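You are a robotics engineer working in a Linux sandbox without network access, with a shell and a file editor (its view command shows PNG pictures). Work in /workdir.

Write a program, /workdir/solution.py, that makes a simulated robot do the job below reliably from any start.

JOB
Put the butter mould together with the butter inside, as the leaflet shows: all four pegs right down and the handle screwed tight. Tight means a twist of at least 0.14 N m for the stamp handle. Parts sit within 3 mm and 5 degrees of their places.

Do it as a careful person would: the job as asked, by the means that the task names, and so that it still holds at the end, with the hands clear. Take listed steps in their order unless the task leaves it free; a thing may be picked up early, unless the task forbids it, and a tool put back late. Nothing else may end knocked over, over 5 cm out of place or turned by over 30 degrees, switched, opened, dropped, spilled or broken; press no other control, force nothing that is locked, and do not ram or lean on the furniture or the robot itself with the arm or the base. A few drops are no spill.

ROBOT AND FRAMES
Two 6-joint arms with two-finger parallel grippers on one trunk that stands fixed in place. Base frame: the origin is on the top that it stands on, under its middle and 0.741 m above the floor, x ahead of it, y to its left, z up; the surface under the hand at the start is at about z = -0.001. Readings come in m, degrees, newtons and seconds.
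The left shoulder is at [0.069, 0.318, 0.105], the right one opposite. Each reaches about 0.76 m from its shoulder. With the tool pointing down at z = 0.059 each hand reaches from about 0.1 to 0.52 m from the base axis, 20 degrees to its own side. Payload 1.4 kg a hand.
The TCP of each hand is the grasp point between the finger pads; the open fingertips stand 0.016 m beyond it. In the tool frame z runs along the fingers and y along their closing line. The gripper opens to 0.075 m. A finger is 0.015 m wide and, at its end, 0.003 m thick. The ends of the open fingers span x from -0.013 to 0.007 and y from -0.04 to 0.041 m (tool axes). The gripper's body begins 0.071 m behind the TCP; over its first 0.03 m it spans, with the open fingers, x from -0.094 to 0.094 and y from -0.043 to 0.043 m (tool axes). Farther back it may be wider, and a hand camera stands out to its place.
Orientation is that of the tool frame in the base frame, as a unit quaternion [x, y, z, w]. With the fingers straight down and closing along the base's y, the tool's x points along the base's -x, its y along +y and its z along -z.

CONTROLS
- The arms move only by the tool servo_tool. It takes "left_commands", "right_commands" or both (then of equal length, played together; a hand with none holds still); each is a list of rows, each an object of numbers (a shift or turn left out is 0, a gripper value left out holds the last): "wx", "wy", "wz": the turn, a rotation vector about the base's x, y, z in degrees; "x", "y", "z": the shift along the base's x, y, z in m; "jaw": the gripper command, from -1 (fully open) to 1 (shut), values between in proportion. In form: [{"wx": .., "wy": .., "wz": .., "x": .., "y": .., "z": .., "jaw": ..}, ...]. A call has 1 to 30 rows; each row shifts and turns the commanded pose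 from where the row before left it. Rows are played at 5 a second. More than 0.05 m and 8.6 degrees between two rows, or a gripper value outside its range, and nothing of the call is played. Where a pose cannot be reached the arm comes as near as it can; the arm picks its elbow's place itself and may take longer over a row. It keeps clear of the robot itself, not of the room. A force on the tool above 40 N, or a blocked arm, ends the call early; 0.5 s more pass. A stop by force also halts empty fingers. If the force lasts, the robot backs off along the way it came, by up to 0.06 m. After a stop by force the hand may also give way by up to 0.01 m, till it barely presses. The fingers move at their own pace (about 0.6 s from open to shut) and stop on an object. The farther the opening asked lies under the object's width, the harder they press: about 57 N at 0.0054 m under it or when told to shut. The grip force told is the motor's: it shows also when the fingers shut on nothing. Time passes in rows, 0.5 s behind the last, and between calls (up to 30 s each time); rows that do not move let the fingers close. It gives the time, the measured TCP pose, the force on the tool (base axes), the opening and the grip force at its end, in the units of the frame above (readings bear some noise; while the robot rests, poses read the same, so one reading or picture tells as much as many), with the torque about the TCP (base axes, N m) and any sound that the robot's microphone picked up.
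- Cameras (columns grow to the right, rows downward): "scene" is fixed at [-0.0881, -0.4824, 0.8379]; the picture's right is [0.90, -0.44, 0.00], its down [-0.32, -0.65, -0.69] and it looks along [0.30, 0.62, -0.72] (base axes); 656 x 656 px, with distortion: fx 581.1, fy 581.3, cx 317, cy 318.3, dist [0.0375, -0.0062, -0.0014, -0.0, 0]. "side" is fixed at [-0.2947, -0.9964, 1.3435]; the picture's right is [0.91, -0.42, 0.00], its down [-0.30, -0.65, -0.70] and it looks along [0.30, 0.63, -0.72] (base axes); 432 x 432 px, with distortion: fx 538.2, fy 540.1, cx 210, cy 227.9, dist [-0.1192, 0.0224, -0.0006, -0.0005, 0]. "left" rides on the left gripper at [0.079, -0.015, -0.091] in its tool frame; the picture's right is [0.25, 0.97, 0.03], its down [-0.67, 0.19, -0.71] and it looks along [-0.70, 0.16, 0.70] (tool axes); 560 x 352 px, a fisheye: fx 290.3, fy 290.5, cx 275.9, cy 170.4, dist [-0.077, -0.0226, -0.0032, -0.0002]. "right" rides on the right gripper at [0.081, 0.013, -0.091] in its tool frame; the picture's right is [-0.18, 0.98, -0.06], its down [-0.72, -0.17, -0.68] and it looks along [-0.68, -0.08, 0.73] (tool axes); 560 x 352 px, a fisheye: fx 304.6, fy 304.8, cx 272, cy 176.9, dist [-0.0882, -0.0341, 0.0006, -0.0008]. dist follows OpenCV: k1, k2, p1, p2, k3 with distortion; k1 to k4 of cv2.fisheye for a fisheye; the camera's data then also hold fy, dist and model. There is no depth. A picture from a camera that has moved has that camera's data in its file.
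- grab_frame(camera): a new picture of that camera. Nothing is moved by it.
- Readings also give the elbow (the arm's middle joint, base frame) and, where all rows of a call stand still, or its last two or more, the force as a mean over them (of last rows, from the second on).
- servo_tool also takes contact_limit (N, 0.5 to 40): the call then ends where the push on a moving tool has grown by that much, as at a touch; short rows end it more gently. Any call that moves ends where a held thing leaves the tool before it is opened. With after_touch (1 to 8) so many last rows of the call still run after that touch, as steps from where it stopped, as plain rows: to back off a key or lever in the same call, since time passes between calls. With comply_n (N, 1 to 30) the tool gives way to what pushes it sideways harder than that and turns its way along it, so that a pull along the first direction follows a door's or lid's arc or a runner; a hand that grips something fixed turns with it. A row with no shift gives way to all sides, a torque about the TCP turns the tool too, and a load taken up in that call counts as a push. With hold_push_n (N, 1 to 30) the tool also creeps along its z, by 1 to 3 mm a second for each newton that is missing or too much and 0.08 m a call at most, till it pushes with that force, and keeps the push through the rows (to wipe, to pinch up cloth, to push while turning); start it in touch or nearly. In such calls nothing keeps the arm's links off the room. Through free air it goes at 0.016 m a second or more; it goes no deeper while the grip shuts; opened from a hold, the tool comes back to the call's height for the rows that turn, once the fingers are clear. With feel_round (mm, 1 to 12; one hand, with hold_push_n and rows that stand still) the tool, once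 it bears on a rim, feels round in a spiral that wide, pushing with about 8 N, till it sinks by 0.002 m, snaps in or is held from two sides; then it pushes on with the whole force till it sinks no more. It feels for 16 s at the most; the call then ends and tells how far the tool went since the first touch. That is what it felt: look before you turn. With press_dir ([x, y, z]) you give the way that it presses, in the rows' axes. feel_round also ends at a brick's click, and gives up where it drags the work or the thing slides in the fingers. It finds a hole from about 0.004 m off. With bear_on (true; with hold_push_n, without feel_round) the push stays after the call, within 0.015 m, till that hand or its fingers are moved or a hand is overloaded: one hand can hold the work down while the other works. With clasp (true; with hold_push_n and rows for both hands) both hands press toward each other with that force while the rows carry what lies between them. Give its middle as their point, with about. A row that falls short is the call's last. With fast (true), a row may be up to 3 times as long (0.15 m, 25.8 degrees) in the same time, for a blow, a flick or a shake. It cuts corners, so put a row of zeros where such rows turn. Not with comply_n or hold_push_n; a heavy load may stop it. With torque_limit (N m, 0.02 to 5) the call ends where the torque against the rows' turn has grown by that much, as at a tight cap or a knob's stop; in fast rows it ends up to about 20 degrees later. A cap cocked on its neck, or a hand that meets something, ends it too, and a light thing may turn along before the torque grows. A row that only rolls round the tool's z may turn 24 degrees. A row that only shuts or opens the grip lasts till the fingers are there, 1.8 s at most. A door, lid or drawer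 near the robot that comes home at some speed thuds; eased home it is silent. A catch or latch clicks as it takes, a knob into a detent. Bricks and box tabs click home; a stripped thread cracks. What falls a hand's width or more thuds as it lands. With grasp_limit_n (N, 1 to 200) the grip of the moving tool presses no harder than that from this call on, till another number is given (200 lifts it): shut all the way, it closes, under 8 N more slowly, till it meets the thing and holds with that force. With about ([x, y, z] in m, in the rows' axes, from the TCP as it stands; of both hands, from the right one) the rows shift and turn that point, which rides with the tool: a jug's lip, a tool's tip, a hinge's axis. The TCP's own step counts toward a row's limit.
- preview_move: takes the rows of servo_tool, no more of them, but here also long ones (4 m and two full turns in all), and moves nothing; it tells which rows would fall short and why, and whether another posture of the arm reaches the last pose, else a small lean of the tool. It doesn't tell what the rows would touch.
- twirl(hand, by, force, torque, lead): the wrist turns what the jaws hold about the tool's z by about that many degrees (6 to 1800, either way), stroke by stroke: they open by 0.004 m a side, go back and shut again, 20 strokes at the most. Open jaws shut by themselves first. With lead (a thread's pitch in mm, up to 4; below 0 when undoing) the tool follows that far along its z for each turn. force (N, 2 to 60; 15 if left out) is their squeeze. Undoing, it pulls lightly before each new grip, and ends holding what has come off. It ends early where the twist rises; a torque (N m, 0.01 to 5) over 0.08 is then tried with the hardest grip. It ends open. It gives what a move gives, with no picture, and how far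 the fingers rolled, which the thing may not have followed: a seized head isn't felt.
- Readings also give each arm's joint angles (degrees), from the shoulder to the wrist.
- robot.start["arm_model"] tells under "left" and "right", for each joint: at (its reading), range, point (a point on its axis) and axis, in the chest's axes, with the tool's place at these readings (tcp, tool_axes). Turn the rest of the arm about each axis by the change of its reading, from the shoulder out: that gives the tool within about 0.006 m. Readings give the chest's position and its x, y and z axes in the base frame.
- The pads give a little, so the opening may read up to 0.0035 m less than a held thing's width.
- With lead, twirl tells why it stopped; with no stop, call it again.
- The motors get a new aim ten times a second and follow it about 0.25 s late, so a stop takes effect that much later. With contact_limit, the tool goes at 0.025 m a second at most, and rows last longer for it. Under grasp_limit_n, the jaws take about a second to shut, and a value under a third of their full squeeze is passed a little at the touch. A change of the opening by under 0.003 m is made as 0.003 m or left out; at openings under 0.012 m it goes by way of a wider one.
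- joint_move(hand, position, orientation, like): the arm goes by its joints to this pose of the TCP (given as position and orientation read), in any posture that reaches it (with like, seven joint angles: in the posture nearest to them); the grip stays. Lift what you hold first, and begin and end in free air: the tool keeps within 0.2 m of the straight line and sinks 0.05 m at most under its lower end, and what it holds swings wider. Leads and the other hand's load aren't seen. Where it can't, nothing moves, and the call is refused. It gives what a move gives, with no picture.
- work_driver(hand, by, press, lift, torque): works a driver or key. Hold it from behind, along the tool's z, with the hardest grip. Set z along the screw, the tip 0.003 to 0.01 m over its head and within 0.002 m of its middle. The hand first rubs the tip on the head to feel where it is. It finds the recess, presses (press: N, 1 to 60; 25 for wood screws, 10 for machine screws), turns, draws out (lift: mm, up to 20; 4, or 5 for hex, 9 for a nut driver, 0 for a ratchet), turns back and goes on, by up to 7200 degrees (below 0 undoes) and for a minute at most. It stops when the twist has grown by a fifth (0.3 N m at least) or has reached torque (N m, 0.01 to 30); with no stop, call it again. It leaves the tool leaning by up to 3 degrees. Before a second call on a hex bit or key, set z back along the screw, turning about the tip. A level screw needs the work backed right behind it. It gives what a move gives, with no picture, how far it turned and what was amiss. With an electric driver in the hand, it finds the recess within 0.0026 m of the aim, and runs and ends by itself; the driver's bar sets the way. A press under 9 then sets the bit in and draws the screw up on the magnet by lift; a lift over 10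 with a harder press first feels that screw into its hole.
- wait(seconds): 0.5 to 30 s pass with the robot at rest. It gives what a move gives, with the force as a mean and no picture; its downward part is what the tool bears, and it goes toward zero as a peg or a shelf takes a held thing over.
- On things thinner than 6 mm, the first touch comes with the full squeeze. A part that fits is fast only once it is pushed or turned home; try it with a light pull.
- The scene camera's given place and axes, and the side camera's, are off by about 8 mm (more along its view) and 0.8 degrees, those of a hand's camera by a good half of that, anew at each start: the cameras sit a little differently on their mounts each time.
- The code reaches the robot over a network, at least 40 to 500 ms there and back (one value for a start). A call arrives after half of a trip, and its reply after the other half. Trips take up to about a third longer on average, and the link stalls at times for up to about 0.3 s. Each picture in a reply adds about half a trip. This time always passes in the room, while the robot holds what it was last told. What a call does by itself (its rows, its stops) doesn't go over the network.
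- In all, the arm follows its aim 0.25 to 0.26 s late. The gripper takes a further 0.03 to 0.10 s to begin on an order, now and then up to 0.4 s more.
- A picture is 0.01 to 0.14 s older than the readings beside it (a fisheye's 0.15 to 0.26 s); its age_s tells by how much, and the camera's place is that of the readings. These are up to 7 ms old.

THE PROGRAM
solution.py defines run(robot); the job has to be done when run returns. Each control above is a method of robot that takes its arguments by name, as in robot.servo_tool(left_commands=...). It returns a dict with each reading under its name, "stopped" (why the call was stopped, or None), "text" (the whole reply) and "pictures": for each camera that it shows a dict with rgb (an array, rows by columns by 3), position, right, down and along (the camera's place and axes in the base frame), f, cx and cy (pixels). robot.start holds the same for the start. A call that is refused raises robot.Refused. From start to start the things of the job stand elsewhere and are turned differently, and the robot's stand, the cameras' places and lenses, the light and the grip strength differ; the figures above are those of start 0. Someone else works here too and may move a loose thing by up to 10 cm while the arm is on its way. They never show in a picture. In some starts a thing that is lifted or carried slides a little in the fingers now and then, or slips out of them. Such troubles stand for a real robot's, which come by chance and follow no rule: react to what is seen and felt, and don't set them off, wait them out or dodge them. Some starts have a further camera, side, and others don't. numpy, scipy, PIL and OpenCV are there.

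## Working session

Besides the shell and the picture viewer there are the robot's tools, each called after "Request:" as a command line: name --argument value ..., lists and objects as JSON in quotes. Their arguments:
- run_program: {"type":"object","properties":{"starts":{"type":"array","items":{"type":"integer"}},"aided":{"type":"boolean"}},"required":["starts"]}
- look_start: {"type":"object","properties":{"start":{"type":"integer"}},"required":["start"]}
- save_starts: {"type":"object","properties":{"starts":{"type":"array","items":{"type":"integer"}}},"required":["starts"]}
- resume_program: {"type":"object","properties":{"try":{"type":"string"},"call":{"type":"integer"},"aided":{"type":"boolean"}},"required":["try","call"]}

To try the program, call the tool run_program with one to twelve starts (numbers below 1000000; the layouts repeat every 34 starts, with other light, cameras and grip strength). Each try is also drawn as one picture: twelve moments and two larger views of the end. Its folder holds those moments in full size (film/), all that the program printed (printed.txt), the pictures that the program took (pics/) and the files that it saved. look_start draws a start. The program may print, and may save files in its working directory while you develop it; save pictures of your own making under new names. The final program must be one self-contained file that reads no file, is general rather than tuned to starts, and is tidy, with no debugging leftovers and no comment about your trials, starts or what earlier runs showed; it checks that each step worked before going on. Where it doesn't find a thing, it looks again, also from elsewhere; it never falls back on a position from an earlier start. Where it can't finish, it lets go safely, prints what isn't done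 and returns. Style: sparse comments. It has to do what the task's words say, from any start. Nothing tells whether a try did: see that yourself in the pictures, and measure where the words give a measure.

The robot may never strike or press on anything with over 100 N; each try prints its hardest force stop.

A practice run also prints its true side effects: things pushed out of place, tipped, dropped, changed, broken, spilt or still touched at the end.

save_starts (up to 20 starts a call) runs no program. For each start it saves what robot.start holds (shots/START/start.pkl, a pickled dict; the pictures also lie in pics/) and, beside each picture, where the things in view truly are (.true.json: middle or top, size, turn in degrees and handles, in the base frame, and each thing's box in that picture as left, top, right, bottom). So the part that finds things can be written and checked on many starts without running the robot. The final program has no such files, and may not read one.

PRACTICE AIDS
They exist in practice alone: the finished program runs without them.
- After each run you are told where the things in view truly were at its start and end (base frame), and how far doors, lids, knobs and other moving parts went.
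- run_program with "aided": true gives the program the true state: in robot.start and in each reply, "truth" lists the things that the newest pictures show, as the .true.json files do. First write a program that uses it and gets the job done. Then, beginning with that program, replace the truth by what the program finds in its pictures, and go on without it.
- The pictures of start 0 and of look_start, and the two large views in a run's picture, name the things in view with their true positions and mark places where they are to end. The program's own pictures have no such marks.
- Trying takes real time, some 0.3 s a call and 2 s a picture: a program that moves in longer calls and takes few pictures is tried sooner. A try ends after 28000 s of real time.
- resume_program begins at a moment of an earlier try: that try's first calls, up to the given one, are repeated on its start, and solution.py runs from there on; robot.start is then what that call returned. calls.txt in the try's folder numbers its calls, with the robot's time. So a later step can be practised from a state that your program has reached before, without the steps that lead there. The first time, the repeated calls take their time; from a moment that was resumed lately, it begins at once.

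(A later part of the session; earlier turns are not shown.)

```bash
cd /workdir && cat src/c_fit.py src/g_scene.py src/h_search.py
```

```text
# ---------------------------------------------------------------- fitting shapes to pictures

class Node:
    """A frame in a tree that hangs from the camera. A fit may move it within its spread (mm and degrees)."""

    def __init__(self, parent, T, shape=None, spread=None, margin=0.0, traced=True):
        self.parent, self.T, self.prior = parent, T.copy(), T.copy()
        self.shape, self.margin, self.traced = shape, margin, traced
        self.spread = None if spread is None else np.maximum(np.resize(np.repeat(spread, 6 // len(spread)), 6), 1e-3)
        self.support = self.count = 0

    def chain(self):
        return (self.parent.chain() if self.parent else []) + [self]

    def seen(self):
        return self.parent.seen() @ self.T if self.parent else self.T


def unhidden(points, nodes, owner):
    free = np.ones(len(points), bool)
    for other in nodes:
        if other.shape and other is not owner and free.any():
            back = inv(other.seen())
            free[free] = ~other.shape.hides(back[:3, 3], apply(back, points[free]), other.margin - 0.1)
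    return free


def trace(picture, node, nodes, step=4.0):
    """The visible edge points of a node in the camera's axes."""
    T = node.seen()
    points, normals, outline, edge = node.shape.edges(inv(T)[:3, 3], step / picture.f)
    points, normals = apply(T, points), normals @ T[:3, :3].T
    keep = picture.project(points)[1]
    keep[keep] = unhidden(points[keep] - 0.6 * unit(points[keep]), nodes, node)
    return points[keep], normals[keep], outline[keep], edge[keep]


def find_edges(picture, points, normals, reach, count=4):
    """The strongest steps in colour across each edge point: offsets in pixels, and weights."""
    rays = unit(points)
    pitch = 0.5 if reach < 6 else 1.0
    across = np.arange(-reach - 2, reach + 2.1, pitch)
    lines = rays[:, None] + across[:, None] * normals[:, None] / picture.f
    along = np.cross(rays, normals)[:, None] * 1.5 / picture.f
    (before, _), (level, inside), (after, _) = [picture.sample(picture.smooth, lines + k * along) for k in (-1, 0, 1)]
    level = (before + level + after) / 3
    slope = norm(np.gradient(level, pitch, axis=1))
    a, b, c = slope[:, :-2], slope[:, 1:-1], slope[:, 2:]
    peak = (b > a) & (b >= c) & inside[:, :-2] & inside[:, 2:]
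    place = across[1:-1] + pitch * 0.5 * (a - c) / np.minimum(a - 2 * b + c, -1e-6) * peak
    contrast = ((slope - norm(after - before) / 3).clip(0) / (level.mean(-1) + 30))[:, 1:-1] * peak
    weight = contrast ** 2 / (contrast ** 2 + 0.06 ** 2) * (0.6 + contrast.clip(0, 0.4))
    best = np.argsort(-weight, 1)[:, :count]
    return np.take_along_axis(place, best, 1), np.take_along_axis(weight, best, 1)


def fit(picture, nodes, reaches=(10, 5, 3), step=4.0):
    """Moves the nodes until their edges lie on the picture's. Each node is left with its share of edges found."""
    free = [n for n in nodes if n.spread is not None]
    traced = [n for n in nodes if n.shape and n.traced]
    stiffness = np.concatenate([n.spread for n in free]) ** -2.0
    for reach in reaches:
        parts = [trace(picture, n, nodes, step) for n in traced]
        owner = np.concatenate([np.full(len(p[0]), i) for i, p in enumerate(parts)])
        points, normals, outline, edge = [np.concatenate(a) for a in zip(*parts)]
        if len(points) < 5:
            return
        places, weights = find_edges(picture, points, normals, reach)
        weights *= np.where(outline, 1, 0.6)[:, None]
        pull = normals * (picture.f / norm(points))[:, None]
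        J = np.zeros((len(points), 6 * len(free)))
        for k, node in enumerate(free):
            rows = np.isin(owner, [i for i, n in enumerate(traced) if node in n.chain()])
            T = node.seen()
            J[rows, 6 * k:6 * k + 3] = pull[rows] @ T[:3, :3]
            J[rows, 6 * k + 3:6 * k + 6] = np.cross(points[rows] - T[:3, 3], pull[rows]) @ T[:3, :3] * RAD
        home = np.concatenate([offset(n.T, n.prior) for n in free])
        d = np.zeros(len(home))
        for width in np.geomspace(reach / 2, max(reach / 6, 0.7), 8):
            miss = places - (J @ d)[:, None]
            share = weights * np.exp(-0.5 * (miss / width) ** 2)
            share /= share.sum(1, keepdims=True) + 0.15
            trust = share.sum(1) / (1 + width ** 2)
            aim = (share * places).sum(1) / (share.sum(1) + 1e-9)
            H = J.T @ (J * trust[:, None]) + np.diag(stiffness)
            d = np.linalg.solve(H, J.T @ (trust * aim) + stiffness * home)
        scatter = np.linalg.inv(H)
        for k, node in enumerate(free):
            node.T = node.T @ twist(d[6 * k:6 * k + 6])
            node.scatter = scatter[6 * k:6 * k + 6, 6 * k:6 * k + 6]
    found = (weights * (np.abs(miss) < 1.3)).max(1) > 0.2
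    for i, node in enumerate(traced):
        rows = (owner == i) & outline
        node.count = int(rows.sum())
        node.support = found[rows].sum() / (node.count + 1)
        rows = owner == i  #DEV
        node.dbg = (points[rows], normals[rows], edge[rows], aim[rows], share.sum(1)[rows], (J @ d)[rows], found[rows])  #DEV


# ---------------------------------------------------------------- the things on the table

def level(shift, yaw, give=0.0):
    """Spread of a thing that stands on a level face."""
    return shift, shift, give, give, give, yaw


class Thing:
    """T is its pose on what carries it: another thing, an arm, or the table (None)."""

    def __init__(self, kind, T, parent=None, spread=None):
        self.kind, self.shape = kind, SHAPES[kind]
        self.rest(parent, T, spread)

    def rest(self, parent, T, spread=None):
        """From now on the thing is expected within a spread of this pose."""
        self.parent, self.T, self.expected, self.spread = parent, T, T, spread

    def world(self):
        return self.parent.world() @ self.T if self.parent else self.T

    def centre(self):
        return apply(self.world(), self.shape.centre)

    def root(self):
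        return self.parent.root() if isinstance(self.parent, Thing) else self


class View:
    """A picture, and how the arms stood when it was taken."""

    def __init__(self, data, arms, arm=None):
        self.picture, self.arm = Picture(data), arm
        if arm:
            self.read, self.way, self.width, self.slack = arm.read, arm.way, arm.width, arm.slack
        else:
            self.slack = pose(Z * ERROR_MEAN[4, 2])
        self.postures = [(a, a.q, a.width) for a in arms]
        self.paints = None

    def mount(self):
        return self.arm.mount if self.arm else pose()

    def unslacked(self):
        if not self.arm:
            return self.picture.pose
        return true_pose(self.arm.hand, self.arm.errors, self.arm.angles(self.read) - PLAY * self.way)

    def eye(self):
        return self.slack @ self.unslacked() @ self.mount()


def gripper(tool, width, traced=False):
    fingers = [Node(tool, pose(Y * s * width / 2), FINGERS[s], margin=0 if traced else 1.2, traced=traced) for s in SIGNS]
    return [tool, Node(tool, pose(), PALM, traced=False)] + fingers


class Match:
    """Fits the things named in spreads to a view, starting from guesses. The other things only hide them."""

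    def __init__(self, view, things, spreads, doubt, reaches, guesses=()):
        self.view, self.spreads = view, spreads
        tool = Node(None, inv(view.mount()))
        self.slack = Node(tool, pose(), spread=doubt)
        self.nodes = {view.arm: tool, None: Node(self.slack, inv(view.slack @ view.unslacked()))}
        pivots = [self.slack]

        def node(thing):
            if thing not in self.nodes:
                if isinstance(thing, Arm):
                    self.nodes[thing] = Node(node(None), thing.world())
                else:
                    T = guesses[thing] if thing in guesses else thing.T
                    about = pose(PAD if thing.parent is view.arm is not None else apply(T, thing.shape.centre))
                    pivots.append(Node(node(thing.parent), about, spread=spreads.get(thing)))
                    if thing.parent and thing not in guesses:
                        pivots[-1].prior = thing.expected @ inv(T) @ about
                    self.nodes[thing] = Node(pivots[-1], inv(about) @ T, thing.shape, margin=2 * (thing not in spreads),
                                             traced=thing in spreads)
            return self.nodes[thing]

        shapes = [node(t) for t in things] + (gripper(tool, view.width) if view.arm else [])
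        fit(view.picture, pivots + shapes, reaches)

    def pose(self, thing):
        return self.nodes[thing].parent.T @ self.nodes[thing].T

    def support(self, *things):
        """The share of the things' outlines that the picture shows."""
        nodes = [self.nodes[t] for t in things]
        return sum(n.support * (n.count + 1) for n in nodes) / (sum(n.count for n in nodes) + 4)

    def tool(self):
        return inv(self.slack.T @ self.nodes[None].T)

    def accept(self):
        for thing in self.spreads:
            thing.T = self.pose(thing)
        self.view.slack = self.tool() @ inv(self.view.unslacked())


class Scene:
    def __init__(self, robot):
        self.robot = robot
        self.arms = [Arm(robot, hand) for hand in HANDS]
        self.things, self.walls = [], np.zeros((0, 3))
        self.random = np.random.default_rng(0)
        for arm in self.arms:
            data = robot.start["pictures"].get(arm.hand) or robot.grab_frame(camera=arm.hand)["pictures"][arm.hand]
            arm.mount = inv(arm.read) @ Picture(data).pose

    def view(self, camera):
        arm = next((a for a in self.arms if a.hand == camera), None)
        return View(self.robot.grab_frame(camera=camera)["pictures"][camera], self.arms, arm)

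    def family(self, root):
        return sorted((t for t in self.things if t.root() is root), key=lambda t: t is not root)

    def other(self, arm):
        return self.arms[arm is self.arms[0]]

    def inland(self, points):
        """How far points are from where a wall may stand."""
        return -(points[..., :2] @ self.walls[:, :2].T + self.walls[:, 2]).max(-1, initial=-130)

    def distance(self, points, ignore=(), table=True):
        """How far points are from the walls, from the table and from the things."""
        result = np.minimum(points[..., 2] + 130 * (not table), self.inland(points))
        for thing in self.things:
            if thing not in ignore:
                shape, local = thing.shape, apply(inv(thing.world()), points)
                near = norm(local - local.clip(shape.points.min(0), shape.points.max(0))) < result
                result[near] = np.minimum(result[near], shape.gap(local[near]))
        return result

    def clearance(self, arm, q, width, ignore=(), load=None, beside=None):
        """The least room round the arm and round points that it carries. The other arm is as it is, or as beside."""
        (centres, radii), other, ignore = arm.balls(q, width), self.other(arm), [*ignore, arm.held]
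        far, far_radii = other.balls((other.q if beside is None else beside)[None], other.width)
        rooms = [(self.distance(centres[:, :-2], ignore) - radii[:-2]).min(1), 2 * arm.own_room(q, centres, radii),
                 (norm(centres[:, :, None] - far) - radii[:, None] - far_radii).min((1, 2)) - 8]
        if load is not None:
            points = np.array([apply(T, load) for T in arm.place(q)])
            own = norm(points[:, :, None] - centres[:, None, -5:]) - radii[-5:]
            rooms += [self.distance(points, ignore).min(1), STAND.distance(points).min(1) + 10, own.min((1, 2))]
        return np.min(rooms, 0)

    def route(self, arm, goal, margin=25):
        """Joint angles that lead to the goal with room to spare, or None."""
        def raised(q, by):
            return np.clip(q + (0, -by, 0, by, 0, 0), np.minimum(LOW, q), np.maximum(HIGH - 1, q))

        def tucked(q):
            return TUCKED + q * (1, 0, 0, 0, 0, 1)

        start = arm.q
        lifts = sorted(itertools.product((0, 7, 15, 28), repeat=2), key=sum)
        paths = [[start, raised(start, a), raised(goal, b), goal] for a, b in lifts]
        paths += [[*path[:2], tucked(start), tucked(goal), *path[2:]] for path in paths]
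        detours = (start + goal) / 2 + self.random.normal((0, -15, 0, 0, 0, 0), (25, 15, 20, 20, 25, 40), (120, 6))
        paths += [[start, q, goal] for q in detours.clip(LOW + 3, HIGH - 3)]
        best, chosen = -0.6 * margin, None
        for tried, path in enumerate(paths):
            q = np.vstack([np.linspace(a, b, int(abs(b - a).max() / 3) + 2) for a, b in zip(path, path[1:])])
            room = self.clearance(arm, arm.bounded(q), arm.width, load=arm.cargo())
            room = np.min([room, 10 * arm.spare(q)[:, 2] + 60, 2 * outreach(arm.hand, q) - 150], 0)
            gone = np.r_[0, np.cumsum(abs(np.diff(q, axis=0)).max(1))]
            needed = np.minimum(np.minimum(room[0] + 0.5 * gone, room[-1] + 0.5 * (gone[-1] - gone)) - 2, margin)
            spare = (room - needed).min()
            if spare > best and room.min() > min(room[0], room[-1], 8) - 2:
                best, chosen = spare, np.array(path[1:])
            if best >= -margin * (tried > 30):
                break
        return chosen

    def travel(self, arm, goal, margin=25):
        for extra in (0, 20):
            path = self.route(arm, goal, margin + extra)
            if path is None and goal is not arm.parking:
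                self.park(arm)
                path = self.route(arm, goal, margin + extra)
            if path is None:
                log("NOWAY", arm.q, goal, self.clearance(arm, np.array([arm.q, goal]), arm.width, load=arm.cargo()))  #DEV
                raise Trouble("there is no free way for the arm")
            done = arm.follow(path, 22 if arm.held or extra else 32)
            arm.slack = pose()
            if done:
                return
        raise Trouble("the arm is stopped on its way")

    def park(self, arm):
        if abs(arm.q - arm.bounded(arm.parking)).max() > 5:
            self.travel(arm, arm.parking)
            arm.relax()

    def viewpoints(self, arm, target, near, count):
        """Postures from which the hand's camera sees a point past the fingers, the close and steep ones first."""
        def gazes():
            tools = forward(arm.hand, q + arm.errors[0])
            return (tools @ arm.mount)[:, :3, 3], tools[:, :3, :3] @ unit(np.array([-0.5, 0, 1]))

        q = self.random.uniform((0, -50, -62, -75, -60, -112), (0, 60, 65, -5, 60, 112), (30000, 6))
        eyes, gaze = gazes()
        hits = eyes + gaze * (target - eyes)[:, 2:] / gaze[:, 2:]
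        q[:, 0] = (heading(target - FOOT[arm.hand]) - heading((hits - FOOT[arm.hand]).T) + 180) % 360 - 180
        eyes, gaze = gazes()
        rays, far = unit(target - eyes), norm(target - eyes)
        ahead = (rays * gaze).sum(1)
        good = (ahead > 0.96) & (far > near) & (rays[:, 2] < -0.45) & (eyes[:, 2] > 190) & (abs(q[:, 0]) < 130)
        q = q[good][np.argsort((far + 400 * rays[:, 2] - 2500 * ahead)[good])][:4 * count]
        q = q[(arm.spare(q).min(1) > 0) & (outreach(arm.hand, q) > 100)]
        return q[self.clearance(arm, q, 75, load=arm.cargo()) > 50][:count] if len(q) else q


# ---------------------------------------------------------------- finding things by colour and outline

# Mean and spread of (log red/green, log green/blue, log green), and how far each follows the table's tint.
PAINTS = {
    "table": ((-0.26, 0.18, 4.65), (0.06, 0.05, 0.4), 1.0),
    "pale": ((0.05, 0.31, 5.0), (0.07, 0.11, 0.4), 0.5),
    "red": ((0.34, 0.41, 4.2), (0.11, 0.14, 0.5), 0.4),
    "dark": ((0.15, 0.25, 3.45), (0.1, 0.14, 0.5), 0.4),
    "white": ((-0.02, 0.06, 5.35), (0.05, 0.06, 0.25), 0.4),
    "black": ((-0.05, -0.02, 3.9), (0.07, 0.09, 0.6), 0.4),
}


def paint_shares(view):
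    """For each pixel, how likely each paint is."""
    if view.paints is None:
        red, green, blue = np.log(view.picture.smooth + 12).transpose(2, 0, 1)
        tint = np.dstack([red - green, green - blue, green])
        grid = np.mgrid[0:720:12, -700:700:12, 0:1].reshape(3, 1, -1).T
        samples, inside = view.picture.sample(tint, apply(inv(view.eye()), grid))
        samples = samples[inside & (samples[..., 0] < -0.1) & (samples[..., 1] > -0.02) & (samples[..., 2] > 3.9)]
        cast = np.median(samples, 0) - PAINTS["table"][0] if len(samples) > 20 else np.zeros(3)
        odds = np.dstack([(1 + norm((tint - mean - follows * cast) / spread) ** 2 / 8) ** -5.5 / np.prod(spread)
                          for mean, spread, follows in PAINTS.values()])
        share = dict(zip(PAINTS, (odds / odds.sum(-1, keepdims=True)).transpose(2, 0, 1)))
        share["brown"] = share["pale"] + share["red"]
        darker = (cv2.morphologyEx(blue, cv2.MORPH_CLOSE, np.ones((61, 61))) - blue - 0.1) * 4
        share["print"] = (share["brown"] + share["dark"]) * darker.clip(0, 1)
        share["paper"] = (share["white"] + share["pale"]) * (1 - darker.clip(0, 1))
        view.paints = {paint: values.astype(np.float16) for paint, values in share.items()}
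    return view.paints


def fill(image, corners, value):
    cv2.fillConvexPoly(image, cv2.convexHull((corners * 8).clip(-3e4, 3e4).astype(np.int32)), value, shift=3)


def unexplained(view, things, paints):
    """The shares of some paints, less what these things and the arms account for."""
    picture, back = view.picture, inv(view.eye())
    masks = np.ones((len(paints),) + picture.rgb.shape[:2], np.uint8)
    for thing in things:
        for solid in thing.shape.solids:
            points = np.vstack([solid.points, solid.points[solid.ends].mean(1)])
            pixels, inside = picture.project(apply(back @ thing.world(), points))
            for mask, paint in zip(masks[1:], paints[1:]):
                if inside.any() and (paint == solid.paint or thing.kind == "leaflet"):
                    fill(mask, pixels, 0)
    for arm, q, width in view.postures:
        if arm is not view.arm:
            centres, radii = arm.balls(q[None], width)
            for centre, radius in zip(apply(back, centres[0]), radii):
                pixel, inside = picture.project(centre)
                for mask in masks[1:] if inside else ():
                    cv2.circle(mask, pixel.astype(int).tolist(), int(picture.f * radius / norm(centre)), 0, -1)
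    for node in gripper(Node(None, inv(view.mount())), view.width)[1:] if view.arm else ():
        for solid, mask in itertools.product(node.shape.solids, masks):
            fill(mask, picture.project(apply(node.seen(), solid.points))[0], 0)
    masks = cv2.erode(np.dstack(masks), np.ones((5, 5), np.uint8))
    return np.dstack([paint_shares(view)[paint] for paint in paints]).astype(np.float32) * masks


def proposals(view, family, others, spots, yaws, tile=150):
    """Slides the painted silhouette of a family over tiles of the table. Gives (score, move), the best first."""
    solids = [(apply(t.world(), s.points), s.paint) for t in family for s in t.shape.solids]
    points = np.vstack([p for p, _ in solids])
    middle = (points.min(0) + points.max(0)) / 2
    radius = norm(points - middle).max()
    centres = np.array([p.mean(0) for p, _ in solids])
    prints = [(apply(family[0].T, corners), "print") for corners in PRINTS if family[0].kind == "leaflet"]
    paints = ["table"] + sorted({paint for _, paint in solids + prints})
    shares, eye, pitch = unexplained(view, others, paints), view.eye(), max(radius / 24, 2.5)
    found = []
    for spot in np.c_[spots, np.full(len(spots), middle[2])]:
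        above = eye[:3, 3] - spot
        if above[2] < max(0.3 * norm(above), points[:, 2].max() - middle[2] + 25):
            continue
        half = int(min(radius * norm(above) / above[2], 1.6 * radius) / pitch) + 4
        span = np.arange(-half - int(tile / 2 / pitch) - 1, half + int(tile / 2 / pitch) + 2) * pitch
        plane = np.dstack([*np.meshgrid(span, span), np.zeros((len(span),) * 2)]) + spot
        patch, inside = view.picture.sample(shares, apply(inv(eye), plane))
        patch *= inside[..., None]
        if (patch[half:-half, half:-half, 1:].sum(-1) > 0.5).sum() < 12:
            continue
        for yaw in yaws:
            turned = turn(Z * yaw) @ pose(-middle)
            label = np.zeros((2 * half + 1,) * 2, np.uint8)
            order = np.argsort(2 * centres[:, 2] - norm(apply(turned, centres) - above))
            for p, paint in [solids[i] for i in order] + prints:
                p = apply(turned, p)
                shadow = above[:2] + (p - above)[:, :2] * above[2] / (above[2] - p[:, 2:])
                fill(label, shadow / pitch + half, paints.index(paint))
            body = label > 0
            rim = (cv2.dilate(label, np.ones((7, 7), np.uint8)) > 0) & ~body
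            body, rim = body / body.sum(), rim / (rim.sum() + 1)
            template = np.dstack([0.2 * rim - body] + [body * (0.3 + 0.7 * (label == k)) - rim for k in range(1, len(paints))])
            if prints:
                paper, printed = [(label == k) / ((label == k).sum() + 1) for k in (1, 2)]
                template = np.dstack([template[..., 0], 0.5 * paper - 0.3 * printed - 0.1 * rim, 0.8 * (printed - paper)])
            _, score, _, (u, v) = cv2.minMaxLoc(cv2.matchTemplate(patch, template.astype(np.float32), cv2.TM_CCORR))
            found.append((score, pose(spot + (span[u + half], span[v + half], 0)) @ turned))
    return sorted(found, key=lambda item: -item[0])
```

```bash
cd /workdir && cat src/i_survey.py src/k_plan.py
```

```text
# ---------------------------------------------------------------- looking round

TABLE = np.array([(x, y) for x in range(50, 810, 150) for y in range(-750, 760, 150)])
GROUND = np.mgrid[-200:900:12, -900:900:12, 0:1].T[0]
HAUNTS = np.array([(x, y, 15) for x in range(60, 620, 180) for y in range(-630, 640, 180)])
YAWS = {"leaflet": range(0, 360, 12), "board": range(0, 180, 10), "rack": range(0, 360, 10), "jar": [0],
        "peg holder": range(0, 180, 10), "handle": range(0, 360, 20), "peg": range(0, 360, 15)}
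FIXED, RAW, TUNED = (5, 0.5), (8, 3), (1.5, 0.4)  # how far off a camera's pose may be
WIDE, NARROW = (18, 10, 5, 3), (8, 4, 3)
IN_HAND = np.array([1.2, 0.4, 0.8, 0.7, 2, 0.7])

# The poses in which a part rests on a level face.
RESTS = {
    "long side": [pose()],
    "end piece": [pose()],
    "peg": [pose(Z * 7) @ turn(Y * 90) @ pose(-Z * 34)],
    "butter": [pose()],
    "stamp": [pose()],
    "handle": [pose(Z * 16.2) @ turn(Y * 85) @ pose(-Z * 25), pose()],
}


def fallen(kind):
    """The poses in which a part may have come to lie or lean, on the table or on something low."""
    poses = [turn(X * lean) for lean in (0, -30, 30, -62, 62, 90)] if kind in PLATES else RESTS[kind]
    return [pose(Z * (height - apply(T, SHAPES[kind].points)[:, 2].min())) @ T for T in poses for height in (0, 21)]


def assemblage(kind):
    """A thing as it rests on the table, with what it holds."""
    root = Thing(kind, pose())
    if kind == "rack":
        return [root] + [Thing(plate, pose((0, y, 10)), root, (4, 0.6, 0.3, 2, 0.3, 0.7)) for plate, y, _ in SLOTS]
    if kind == "peg holder":
        return [root] + [Thing("peg", pose((x, 0, 6)), root, (0.7, 0.7, 0.3, 1.2, 1.2, 0)) for x in (-69, -23, 23, 69)]
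    return [root]


def around(point):
    return point[:2] + np.array(list(itertools.product((-65, 65), repeat=2)))


def leeway(root, shift, yaw):
    """A loose part may lie on something. What has been found level is taken to stay so."""
    give = min(shift, 3) * (root.kind in RESTS)
    tilt = give * (abs(root.T[2, :3]).max() < 0.9999)
    return shift, shift, give, tilt, tilt, yaw


class Lookout(Scene):
    def __init__(self, robot):
        super().__init__(robot)
        self.tuned = []
        self.board = None
        balls = [arm.balls(arm.q[None], arm.width) for arm in self.arms]
        rings = [ring(r + 20, 0) + c for centres, radii in balls for c, r in zip(centres[0], radii)]
        self.ground = np.vstack(rings + [ring(125, 0) + foot for foot in FOOT.values()])[:, :2]

    def doubt(self, view):
        return FIXED if not view.arm else TUNED if view.arm in self.tuned else RAW

    def make_way(self, arm):
        if not self.other(arm).held:
            self.park(self.other(arm))

    def note_table(self, view):
        """Widens the known part of the table by what a view shows. Beyond it there may be a wall."""
        share, inside = view.picture.sample(paint_shares(view)["table"].astype(np.float32), apply(inv(view.eye()), GROUND))
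        seen = inside & (share > 0.7) & (unit(view.eye()[:3, 3] - GROUND)[..., 2] > 0.3)
        self.ground = np.vstack([self.ground, GROUND[cv2.erode(seen.astype(np.uint8), np.ones((3, 3))) > 0, :2]])
        self.walls = ConvexHull(self.ground).equations
        return view

    def sweep(self):
        """Pictures of the whole table, from high above it and from the fixed cameras."""
        def roomy(q):
            return self.clearance(arm, q[None], 75)[0] > 10

        views = []
        for camera, data in self.robot.start["pictures"].items():
            self.note_table(View(data, self.arms, next((a for a in self.arms if a.hand == camera), None)))
        for arm in self.arms:
            arm.parking = TUCKED + arm.q * (1, 0, 0, 0, 0, 1)
            arm.follow([arm.parking])
            self.note_table(self.view(arm.hand))
        for arm in self.arms:
            for swing, width in ((-65, 75), (-25, 8), (15, 75), (55, 30)):
                postures = TUCKED + arm.outward * np.array([(swing - less, 0, 0, 0, 30, -90) for less in (0, 15, 30)])
                for q in list(filter(roomy, postures))[:1]:
                    arm.open(width)
                    self.travel(arm, q)
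                    views.append(self.note_table(self.view(arm.hand)))
            arm.open()
            arm.parking = next(filter(roomy, TUCKED + np.outer(range(65, -11, -15), np.eye(6)[0]) * arm.outward), arm.parking)
            log("parking", arm.parking, len(views))  #DEV
            self.park(arm)
        return views + [self.note_table(self.view(camera)) for camera in self.robot.start["pictures"] if camera not in HANDS]

    def fit_mount(self, arm, views):
        """Corrects the hand camera's place by where it sees the fingers."""
        def tools(mount, reaches):
            for view in views:
                nodes = gripper(Node(None, inv(mount), spread=(4, 0.2)), view.width, traced=True)
                fit(view.picture, nodes, reaches)
                yield nodes[2].support + nodes[3].support, nodes[0]

        best = max(tools(arm.mount, (30, 20, 10, 5, 3)), key=lambda item: item[0])[1].T
        shifts = [offset(best, tool.T) for _, tool in tools(inv(best), (5, 3, 3))]
        arm.mount = inv(best @ twist(np.median(shifts, 0)))

    def face(self, point, near):
        """Turns a hand's camera on a point from a new place. Gives the arm, or None."""
        for arm in sorted(self.tuned or self.arms, key=lambda a: (not a.held, norm(FOOT[a.hand] - point))):
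            self.make_way(arm)
            if not arm.held and arm.width < 70:
                arm.open()
            for q in sorted(self.viewpoints(arm, point, near, 12), key=lambda q: abs(norm(q - arm.q) - 40)):
                if self.route(arm, q, 40) is not None:
                    self.travel(arm, q, 40)
                    return arm
        return None

    def glimpse(self, point, near):
        arm = self.face(point, near)
        return [self.view(arm.hand)] if arm else []

    def find(self, views, family, spots, least, yaws=None, rests=None):
        """Moves the family to where the views show it best. Tells whether they do."""
        root, others = family[0], [t for t in self.things if t not in family]
        before, leads = root.T, []
        for view, root.T in itertools.product(views, rests or RESTS.get(root.kind, [before])):
            found = proposals(view, family, others, spots, yaws or YAWS.get(root.kind, range(0, 180, 12)))
            leads += [(score, move @ root.T, view) for score, move in found[:3]]
        best = None
        top = (0, 0)  #DEV
        for score, root.T, view in sorted(leads, key=lambda lead: -lead[0])[:12]:
            for askew in (False, True) if rests else (False,):
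                spreads = {**dict.fromkeys(family), root: level(15, 8, 10) if askew else leeway(root, 15, 8)}
                match = Match(view, others + family, spreads, self.doubt(view), (14, 8, 5, 3))
                merit = score + match.support(*family) - 0.08 * askew
                top = max(top, (score, match.support(*family)), key=sum)  #DEV
                if merit > least:
                    least, best = merit, match
        root.T = before
        if best:
            best.accept()
        log("find", root.kind, bool(best), "%.2f+%.2f" % top, root.centre(), best and best.view.arm and best.view.arm.hand, error(root))  #DEV
        return best is not None

    def confirm(self, family, **options):
        """Tells whether a closer view shows the family at the same place."""
        root = family[0]
        for _ in range(2):
            before = root.centre()
            views = self.glimpse(before, 190 + root.shape.radius)
            if self.find(views, family, [before[:2]], 1.2, **options) and norm(root.centre() - before) < 35:
                return True
        return False

    def hunt(self, family, points, **options):
        """Looks at one point after the other until the family is found."""
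        return any(self.find(self.glimpse(point, 250 + family[0].shape.radius), family, around(point), 1.2, **options)
                   and self.confirm(family, **options) for point in points)

    def seek(self, root):
        """Finds a thing again that was moved or has fallen."""
        last = root.centre() * (1, 1, 0) + Z * 20
        points = [last] * 3 + sorted(HAUNTS, key=lambda point: norm(point - last))
        options = dict(rests=fallen(root.kind)) if root.kind in RESTS else dict(yaws=range(-40, 41, 8))
        if not self.hunt(self.family(root), points, **options):
            raise Trouble(f"the {root.kind} is not to be found")

    def discover(self, views, kind):
        family = assemblage(kind)
        if not (self.find(views, family, TABLE, 1.15) and self.confirm(family) or self.hunt(family, sorted(HAUNTS, key=norm) * 2)):
            raise Trouble(f"the {kind} is not to be found")
        self.things += family
        return family[0]

    def sight_board(self, arm, reaches):
        """The readings, the tool's pose as seen from the board, and its weights. None if the board is not seen."""
        view, board = self.view(arm.hand), self.board
        match = Match(view, self.things, {board: None}, (12, 4), reaches)
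        if match.support(board) < 0.65:
            if not self.find([view], [board], around(board.centre()), 1.35, range(-40, 41, 8)):
                return None
            match = Match(view, self.things, {board: None}, (12, 4), (6, 3))
        scatter = match.slack.scatter + np.diag([0.4] * 3 + [0.15] * 3) ** 2
        return view.read, view.way, inv(board.T) @ match.tool(), np.linalg.inv(np.linalg.cholesky(scatter))

    def tune(self, arm):
        """Learns the arm's errors from views of the board. Two odd views in a row mean that the board was moved."""
        board, known = self.board, self.board.T
        self.make_way(arm)
        postures = self.viewpoints(arm, board.centre(), 235, 300)
        postures = postures[np.argsort(-postures[:, 1])[:max((postures[:, 1] > -32).sum(), 60)]]
        sightings, used, odd = [], [], 0
        for _ in range(min(28, len(postures))):
            apart = norm((postures[:, None] - (used or [np.median(postures, 0)])) / (1, 1, 1, 1, 1, 2.5)).min(1)
            used.append(postures[apart.argmax() if used else apart.argmin()])
            path, before = self.route(arm, used[-1], 50), board.centre()
            if path is None or not arm.follow(path):
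                continue
            sighting = self.sight_board(arm, (40, 25, 12, 6, 3, 3)[min(len(sightings), 2):])
            if not sighting:
                continue
            sightings = sightings * bool(norm(board.centre() - before) < 15) + [sighting]
            placed, misfits = arm.calibrate(sightings, board.T, 25)
            log("tune", arm.hand, misfits, placed[:3, 3], arm.errors[0])  #DEV
            odd = (odd + 1) * (misfits[-1] >= max(misfits.max(), 5))
            if misfits.max() > 5 and len(sightings) > 1:
                del sightings[misfits.argmax()]
                if odd == 2:
                    sightings, odd = [sighting], 0
                placed, _ = arm.calibrate(sightings, board.T, 25)
            board.T = placed
            if len(sightings) == 8:
                break
        if len(sightings) > 5:
            if self.tuned and norm(offset(known, board.T)) < 14:
                board.T, _ = arm.calibrate(sightings, known, 0.5)
            self.tuned.append(arm)

    def survey(self):
        views = self.sweep()
        for arm in self.arms:
            self.fit_mount(arm, [view for view in views if view.arm is arm])
        for kind in ("leaflet", "jar", "tile"):
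            family = assemblage(kind)
            self.things += family * self.find(views, family, TABLE, 1.25)
        behind = next((t.T[:2, 1] for t in self.things if t.kind == "leaflet"), X[:2])  # the leaflet has its back to the wall
        self.walls = self.walls[self.walls[:, :2] @ behind > 0.7]
        self.board = self.discover(views, "board")
        for arm in sorted(self.arms, key=lambda a: norm(FOOT[a.hand] - self.board.centre())):
            self.tune(arm)
        if not self.tuned:
            raise Trouble("no hand sees the board well enough")
        for thing in self.things[:-1]:
            self.find(views, [thing], [thing.centre()[:2]], 1.25)
        for kind in ("rack", "peg holder", "butter", "stamp", "handle"):
            self.discover(views, kind)

    def look(self, arm, root, wide=False, loose=()):
        """Updates a thing, what stands on it and what the hand holds from a new picture."""
        view, family, held = self.view(arm.hand), self.family(root), arm.held
        spreads = {t: t.spread for t in family + self.family(held)}
        if root:
            spreads[root] = leeway(root, 6, 3) if wide else leeway(root, 1.5, 0.6)
        spreads.update(loose)
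        match = Match(view, self.things, spreads, TUNED, WIDE if wide else NARROW)
        log("look", "%.2f" % match.support(*family), "slack", offset(pose(), match.slack.T), *["| %s %.2f/%d %s" % (t.kind, match.support(t), match.nodes[t].count, offset(t.T, match.pose(t))) for t in spreads if t is root or t is held or t in loose])  #DEV
        if root and match.support(*family) < 0.5:
            raise Lost(root)
        match.accept()
        arm.slack = view.slack
        if held:
            for enough, tilts in ((0.6, (0, -12, 12)), (0.42, (-24, 24, -36, 36))):
                slides = [pose(PAD + (x, 0, z), rot(Y * tilt)) @ pose(-PAD) @ held.T
                          for x, z, tilt in itertools.product((0, -5, 5), (0, 6), tilts)]
                self.refit(match, held, slides, IN_HAND * (3, 1, 4, 1, 3, 1), enough, 0.17 + 5 / (match.nodes[held].count + 5))
            arm.blind = (arm.blind + 1) * (match.support(held) < 0.42)
            if arm.blind:
                raise Lost(held)
        return match

    def refit(self, match, part, guesses, spread, enough, margin):
        """Unless a match shows enough of a part, moves the part to a guess that the picture shows clearly better."""
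        if match.support(part) < enough:
            best = max((Match(match.view, self.things, {part: spread}, None, (12, 6, 3), {part: T}) for T in guesses),
                       key=lambda other: other.support(part))
            log("slide? %s %.2f -> %.2f" % (part.kind, match.support(part), best.support(part)), offset(part.T, best.pose(part)), "TAKEN" * int(best.support(part) > max(match.support(part) + margin, 0.55)))  #DEV
            if best.support(part) > max(match.support(part) + margin, 0.55):
                part.rest(part.parent, best.pose(part), 1.5 * np.array(part.spread))
                match.nodes[part] = best.nodes[part]


# ---------------------------------------------------------------- choosing a hand and a grasp

ASKEW = 100  # the cost of a grasp that is only good for moving a part to a better place


def holds(points, tilts, skews=(0,), cost=0):
    """Grasps at points of a part, the better points first, tilted about the closing line and skewed across it."""
    return [(point, skew, tilt, cost + rank / 2 + (point[0] / 45) ** 4 + abs(skew) / 3)
            for rank, point in enumerate(points) for skew in skews for tilt in tilts]


class Handling:
    """How a kind of part is taken. Grasps are tool poses in the part's frame; turns leave the part as it is."""

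    def __init__(self, size, weight, draw, options, step=180, symmetry=None, tilt=(0, 20), flip=None):
        self.size, self.weight, self.draw, self.symmetry = size, weight, draw, symmetry or step
        flips = [pose()] + ([pose(Z * flip, rot(X * 180))] if flip else [])
        self.turns = np.array([F @ turn(Z * a) for F in flips for a in range(0, 360, self.symmetry)])
        grasps, costs = [], []
        for F, a, (point, skew, lean, cost) in itertools.product(flips, range(0, 360, step), options):
            end_on = np.exp(-((lean + 42) / 16) ** 2) * (self.symmetry < 180)  # the camera looks along a round part
            grasps.append(F @ turn(Z * a) @ pose(point, rot(X * skew) @ rot(Y * lean) @ DOWN) @ pose(-PAD))
            costs.append(cost + ((lean - tilt[0]) / tilt[1]) ** 2 + 8 * end_on)
        self.grasps, self.costs = np.array(grasps), np.array(costs)

    def width(self, grasp):
        """The opening at which the fingers hold the part."""
        return np.round(self.size[0] * norm(grasp[..., :2, 1]) + self.size[1] * abs(grasp[..., 2, 1]))


EDGEWISE = (holds([(x, -4.5, 32) for x in (35, 10, 47, -25)], (0, 15, 30), [90], ASKEW)
            + holds([(x, -7, 32) for x in (35, 10, 47, -25)], (0, -20, -40), [90], ASKEW + 2))
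CROSSWISE = [hold for x, tilts in ((4, (90, 110, 130)), (-4, [-90]), (-6.3, (-110, -130)))
             for hold in holds([(x, 0, z) for z in (50, 38, 63)], tilts, cost=ASKEW)]
HANDLING = {
    "long side": Handling((14, 64), 0.8, 16, holds([(-18, 0, 44), (5, 0, 44), (30, 0, 44), (-44, 0, 48), (-66, 0, 36)],
                                                   range(-60, 41, 10)) + EDGEWISE, flip=64),
    "end piece": Handling((12, 64), 0.55, 16, holds([(-8, 0, 47), (-16, 0, 50), (4, 0, 48), (56, 0, 50), (-56, 0, 52)],
                                                    range(-60, 31, 10)) + EDGEWISE, flip=64),
    "peg": Handling((14, 0), 0.05, 34, holds([(0, 0, 60)], range(-60, 41, 10)) + holds([(6.3, 0, 57)], (50, 60), cost=3)
                    + holds([(-2.5, 0, 55)], (-50, -60, -68), cost=3) + CROSSWISE, 30, tilt=(-2, 16)),
    "peg holder": Handling((50, 0), 2, 4, holds([(x, 0, 26) for x in (0, -46, 46)], range(-30, 31, 10))),
    "butter": Handling((52, 28), 2.2, 10, holds([(0, 0, 35)], range(-50, 31, 10))
                       + holds([(0, 0, 27)], range(-50, 31, 10), (-10, 10, -20, 20), ASKEW), tilt=(-10, 9)),
    "stamp": Handling((12, 0), 0.6, 10, holds([(0, 0, 26.5)], range(-50, 31, 10)), 30, 180, (0, 17)),
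    "handle": Handling((34, 11), 0.2, 10, holds([(0, 0, 36)], range(-135, 136, 5))
                       + holds([(0, 0, 36)], range(-135, 136, 5), (-25, 25, -45, 45), ASKEW), 30, tilt=(0, 45)),
}

# For each kind: how far out it meets the rim, how well it is aimed, how it may lie once seated, and how it has to.
FITS = {
    "long side": (11.5, (0.9, 0.5, 1.2, 1.5, 1, 0.4), (3, 0.7, 0.1, 0.3, 0.1, 0.6), (6, 2.5, 2, 3, 2, 2.5)),
    "end piece": (34, (1.5, 0.8, 0.5, 0.6, 1.5, 0.7), (3, 0.8, 0.1, 0.1, 0.3, 1.5), (2.5, 2.5, 2, 2, 3, 3)),
    "peg": (30, (0.5, 0.5, 1, 1.2, 1.2, 10), (0.5, 0.5, 0.2, 1, 1, 0), (2.5, 2.5, 2, 5, 5, 180)),
    "butter": (54, (0.6, 0.5, 2, 1, 1.2, 1), (1.5, 1.5, 0.2, 0.2, 0.2, 1.5), (6, 6, 4, 6, 5, 6)),
    "stamp": (10, (0.5, 0.6, 1.2, 1.5, 1.2, 0.5), (1.5, 1.5, 0.2, 0.3, 0.3, 2), (3.5, 3.5, 2.5, 4, 3, 4.5)),
    "handle": (5.5, (0.5, 0.5, 1, 1.5, 1.5, 10), (0.5, 0.5, 0.5, 1, 1, 0), (2.5, 2.5, 3, 6, 6, 180)),
    "table": (0, (4, 4, 2, 2, 2, 6), None, None),
}
AIMS = np.mgrid[-4.5:4.6:0.25, -3:3.1:0.25].reshape(2, -1).T  # along and across the line of sight


class Seat:
    """A place for a kind of part on a base, or on the table. The part comes from the side that way points to."""

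    def __init__(self, kind, base, T, way=Z, part=None):
        self.kind, self.base, self.T, self.way, self.part = kind, base, T, way, part
        self.rim, self.aim, self.spread, self.allowed = FITS[kind if base else "table"]
        self.root, self.via, self.filled = base and base.root(), self, False
        self.bias = np.zeros(3)  # what touch has shown the pictures to be off by
        self.beyond = 2.5 if way[2] else 3.5  # how far past the seat a push is aimed
        self.outward = X * np.sign(T[0, 3]) * (kind == "peg" and base is not None)  # away from the end piece
        self.blocked = []  # where the part has met the rim
        self.fall = 40 if base and kind == "butter" else 0  # the fingers do not fit in beside the butter

    def frame(self):
        return self.base.world() if self.base else pose()

    def tool(self, shift, lean=0 * Z):
        return self.frame() @ pose(self.T[:3, 3] + self.bias + shift, rot(lean) @ self.T[:3, :3]) @ inv(self.part.T)

    def miss(self):
        T = inv(self.frame()) @ self.part.world()
        return np.r_[T[:3, 3] - self.T[:3, 3], rotvec(T[:3, :3] @ self.T[:3, :3].T)]

    def out(self):
        return self.miss()[:3] @ self.way

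    def aside(self):
        return self.miss()[:3] - self.way * self.out() - self.bias

    def entered(self):
        upright, twisted = norm(self.miss()[3:5]) < 12, HANDLING[self.kind].symmetry == 180 and abs(self.miss()[5]) > 20
        return -8 < self.out() < max(self.rim - 3, 3.3) and norm(self.aside()) < 7 and upright and not twisted

    def sight(self):
        """From the hand's camera to the part that the hand holds."""
        arm = self.part.parent
        return (self.part.world() - arm.world() @ arm.mount)[:3, 3] @ self.frame()[:3, :3]

    def likeliest(self):
        """The best aim that is left. The pictures are least sure along the line of sight."""
        across, scale = unit(np.cross(self.way, self.sight())), 0.4 if self.fall else 1
        aims = scale * AIMS @ (np.cross(across, self.way), across)
        odds = np.exp(-0.5 * norm(AIMS / (2.1, 1.2)) ** 2) * (aims[:, 2] > -0.5)
        for spot in self.blocked:
            odds *= 1 - 0.7 * np.exp(-(norm(aims - spot) / 1.5 / scale) ** 4)
        return aims[odds.argmax()]

    def drifts(self):
        """The poses to which a side or an end piece may have slid."""
        if self.kind == "long side":
            return [pose(X * shift) @ self.T for shift in range(-24, 25, 6)]
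        return [pose(self.way * shift) @ self.T @ turn(Z * yaw) for shift in range(0, 31, 6) for yaw in (0, -6, 6)]

    def snagged(self):
        """The butter tips in the fingers where an end of it meets the rim. The aim then shifts away from that end."""
        tipped = np.sign(self.miss()[4]) if self.fall and abs(self.miss()[4]) > 6 else 0
        self.bias[0] = np.clip(self.bias[0] + 1.8 * tipped, -3.6, 3.6)
        return tipped != 0


def from_feet(points):
    """How far points are from the feet of the arms and of the pole."""
    return np.min([norm((points - foot)[..., :2]) for foot in (Z, *FOOT.values())], 0)


def edgewise(grasp):
    return abs(grasp[..., 2, 1]) > 0.9


def upward(tool):
    """The steepest way along the pads."""
    return unit(Z - tool[..., :3, 1] * tool[..., 2:3, 1])


def lifted(tool, by):
    tool = tool.copy()
    tool[..., :3, 3] += by * upward(tool)
    return tool


class Planner(Lookout):
    def __init__(self, robot):
        super().__init__(robot)
        self.daring = 0  # how much of its margin round things the hand gives up

    def strains(self, arm, part, tools, shifts, opening, beside=None):
        """The cost of each tool pose, moved through these shifts; infinite where it cannot be done."""
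        cost, most = np.zeros(len(tools)), min(1 + self.daring / 2, 4) if part.kind == "butter" else 4
        postures = [arm.solve(pose(shift) @ tools) for shift in shifts]
        for q in postures:
            spare = arm.spare(q)
            lean = (0.5 - spare[:, 3]).clip(0, most)  # leaning the tool a little relieves the wrist
            spare = (spare + np.outer(lean, np.eye(6)[3])) / (6, 6, 6, 3, 10, 6)
            strain = ((2 - spare).clip(0) ** 2).sum(1) / 2 + (q[:, 4] / 45) ** 2 + 4 * lean
            cost += np.where(spare.min(1) > 0.15, strain, np.inf)
        beside = self.other(arm).parking if beside is None else beside
        for q, margin in zip(postures + [None], (0, 0, 10)):
            able = np.isfinite(cost)
            if able.any():
                q = q[able] if not margin else arm.reach(lifted(tools[able], 60))
                room = self.clearance(arm, q, opening, [part], beside=beside) - margin + self.daring
                cramped = (1 - arm.own_room(q, *arm.balls(q, opening)) / 25).clip(0) ** 2 * 8
                cost[able] += np.where(room > 0, (1 - room / 6).clip(0) ** 2 * 4 + cramped, np.inf)
        return cost / len(shifts)

    def grasps(self, arm, part, at, beside=None):
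        """The different grasps by which an arm can take a part from a pose, and their costs."""
        how = HANDLING[part.kind]
        tools, openings = at @ how.grasps, how.width(how.grasps) + 8
        usable = (abs(tools[:, 2, 1]) < (0.72 if part.kind in PLATES else 0.35)) & (tools[:, 2, 2] < -0.3)
        cost = np.full(len(tools), np.inf)
        for opening in np.unique(openings[usable]):
            chosen = usable & (openings == opening)
            cost[chosen] = self.strains(arm, part, tools[chosen], [0 * Z, how.draw * Z], opening, beside)
        alike = (cost + how.costs).reshape(len(how.turns), -1)
        best = (alike.argmin(0) * alike.shape[1] + np.arange(alike.shape[1]))[np.isfinite(alike.min(0))]
        return how.grasps[best], alike.ravel()[best]

    def carry(self, arm, part, grasps, costs, seat):
        """The cheapest way for one arm to bring a part to a seat: cost, grasp, the part's turn."""
        how, frame = HANDLING[part.kind], seat.frame()
        if not len(grasps):
            return np.inf, None, None
        tools = (frame @ seat.T @ how.turns[:, None] @ grasps).reshape(-1, 4, 4)
        shifts = np.outer((seat.fall, seat.rim + 4), frame[:3, :3] @ seat.way)
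        cost = self.strains(arm, part, tools, shifts, how.size[0] + 6)
        if seat.outward.any():  # a peg has to pass over the end piece
            q = arm.solve(pose(Z * 56) @ tools)
            cost -= arm.spare(q)[:, 3].clip(None, 0) * np.where(q[:, 1] < -20, 1.2, 0.3)
        sunk = ((grasps @ arm.mount)[:, 2, 3] < -21) & bool(seat.base)  # the camera would not see over the walls
        cost = cost.reshape(len(how.turns), -1) + np.where(edgewise(grasps) | sunk, np.inf, costs * (1 if seat.base else 0.3))
        turned, grasp = np.unravel_index(cost.argmin(), cost.shape)
        far = norm(FOOT[arm.hand] - tools[0, :3, 3])
        unsteady = far / 300 + (max(far - 380, 0) / 40) ** 2 * (seat.fall > 0)
        return cost.min() + unsteady, grasps[grasp], how.turns[turned]

    def direct(self, part, at, seat):
        """The cheapest way for either arm to bring a part from a pose to a seat: cost, grasp, arm."""
        options = [(*self.carry(arm, part, *self.grasps(arm, part, at), seat)[:2], arm) for arm in self.tuned]
        cost, grasp, arm = min(options, key=lambda option: option[0])
        return cost if cost < ASKEW else np.inf, grasp, arm

    def allot(self, seats):
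        """Shares out the loose parts among seats of a kind so that none is hard to do. Gives the first seat's."""
        parts = [t for t in self.things if t.kind == seats[0].kind and t.root() is not self.board]
        if len(parts) == 1:
            return parts[0]
        costs = np.array([[min(self.direct(part, part.world(), seat)[0], 50) for part in parts] for seat in seats])
        return parts[linear_sum_assignment(costs ** 2)[1][0]]

    def free_spots(self, part, count=8):
        spots = np.mgrid[140:500:30, -330:331:30, 0:1].reshape(3, -1).T.astype(float)
        room = self.distance(spots + Z * 10, [part], table=False) - part.shape.radius
        room = np.minimum(room, from_feet(spots) - 170)
        merit = np.where(room > 8, np.minimum(room, 60) - norm(spots - (300, 0, 0)) / 8, -np.inf)
        for _ in range(count):
            if np.isfinite(merit.max()):
                yield spots[merit.argmax()]
                merit[norm(spots - spots[merit.argmax()]) < 85] = -np.inf

    def stopover(self, part, choices, seat):
        """The best place on the table for changing the grasp, given each arm's grasps: cost, grasp, arm, place."""
        best = np.inf, None, None, None
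        for spot, rest in itertools.product(self.free_spots(part), RESTS[part.kind]):
            for yaw in range(0, HANDLING[part.kind].symmetry if rest[2, 2] > 0.9 else 360, 30):
                place = Seat(part.kind, None, flat(*spot, yaw) @ rest, part=part)
                cost, grasp, arm = min(((*self.carry(arm, part, *hold, place)[:2], arm) for arm, hold in choices.items()),
                                       key=lambda option: option[0])
                if cost < best[0]:
                    cost += min(1.5 * self.direct(part, place.T, seat)[0], 60 + norm(spot - (300, 0, 0)) / 10)
                if cost < best[0]:
                    best = cost, grasp, arm, place
        return best

    def meeting(self, giver, seat):
        """The best posture in which to hold out a part to the other hand, and that hand's grasp."""
        part, taker, best = giver.held, self.other(giver), (np.inf, None, None)
        places = np.array([flat(x, y, 210, yaw) @ turn(X * lean) @ pose(-part.shape.centre) for x, y, yaw, lean in
                           itertools.product((230, 330), (-90, 0, 90), range(0, 360, 30), (0, -35, 35, 180, -145, 145))])
        postures = giver.solve(places @ inv(part.T))
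        able = np.flatnonzero(giver.spare(postures).min(1) > 8)
        for k in able[self.clearance(giver, postures[able], 75, load=giver.cargo(), beside=taker.parking) > 35]:
            grasps, costs = self.grasps(taker, part, places[k], postures[k])
            costs = costs + (postures[k, 4] / 45) ** 2
            if costs.min(initial=ASKEW) < min(best[0], ASKEW):
                onward = self.carry(taker, part, grasps, costs, seat)[:2], (costs.min() + 25, grasps[costs.argmin()])
                best = min([best] + [(*option, postures[k]) for option in onward], key=lambda option: option[0])
        if taker not in self.tuned or best[1] is None:
            raise Trouble(f"the {part.kind} cannot be set upright")
        return best[2], best[1]
```

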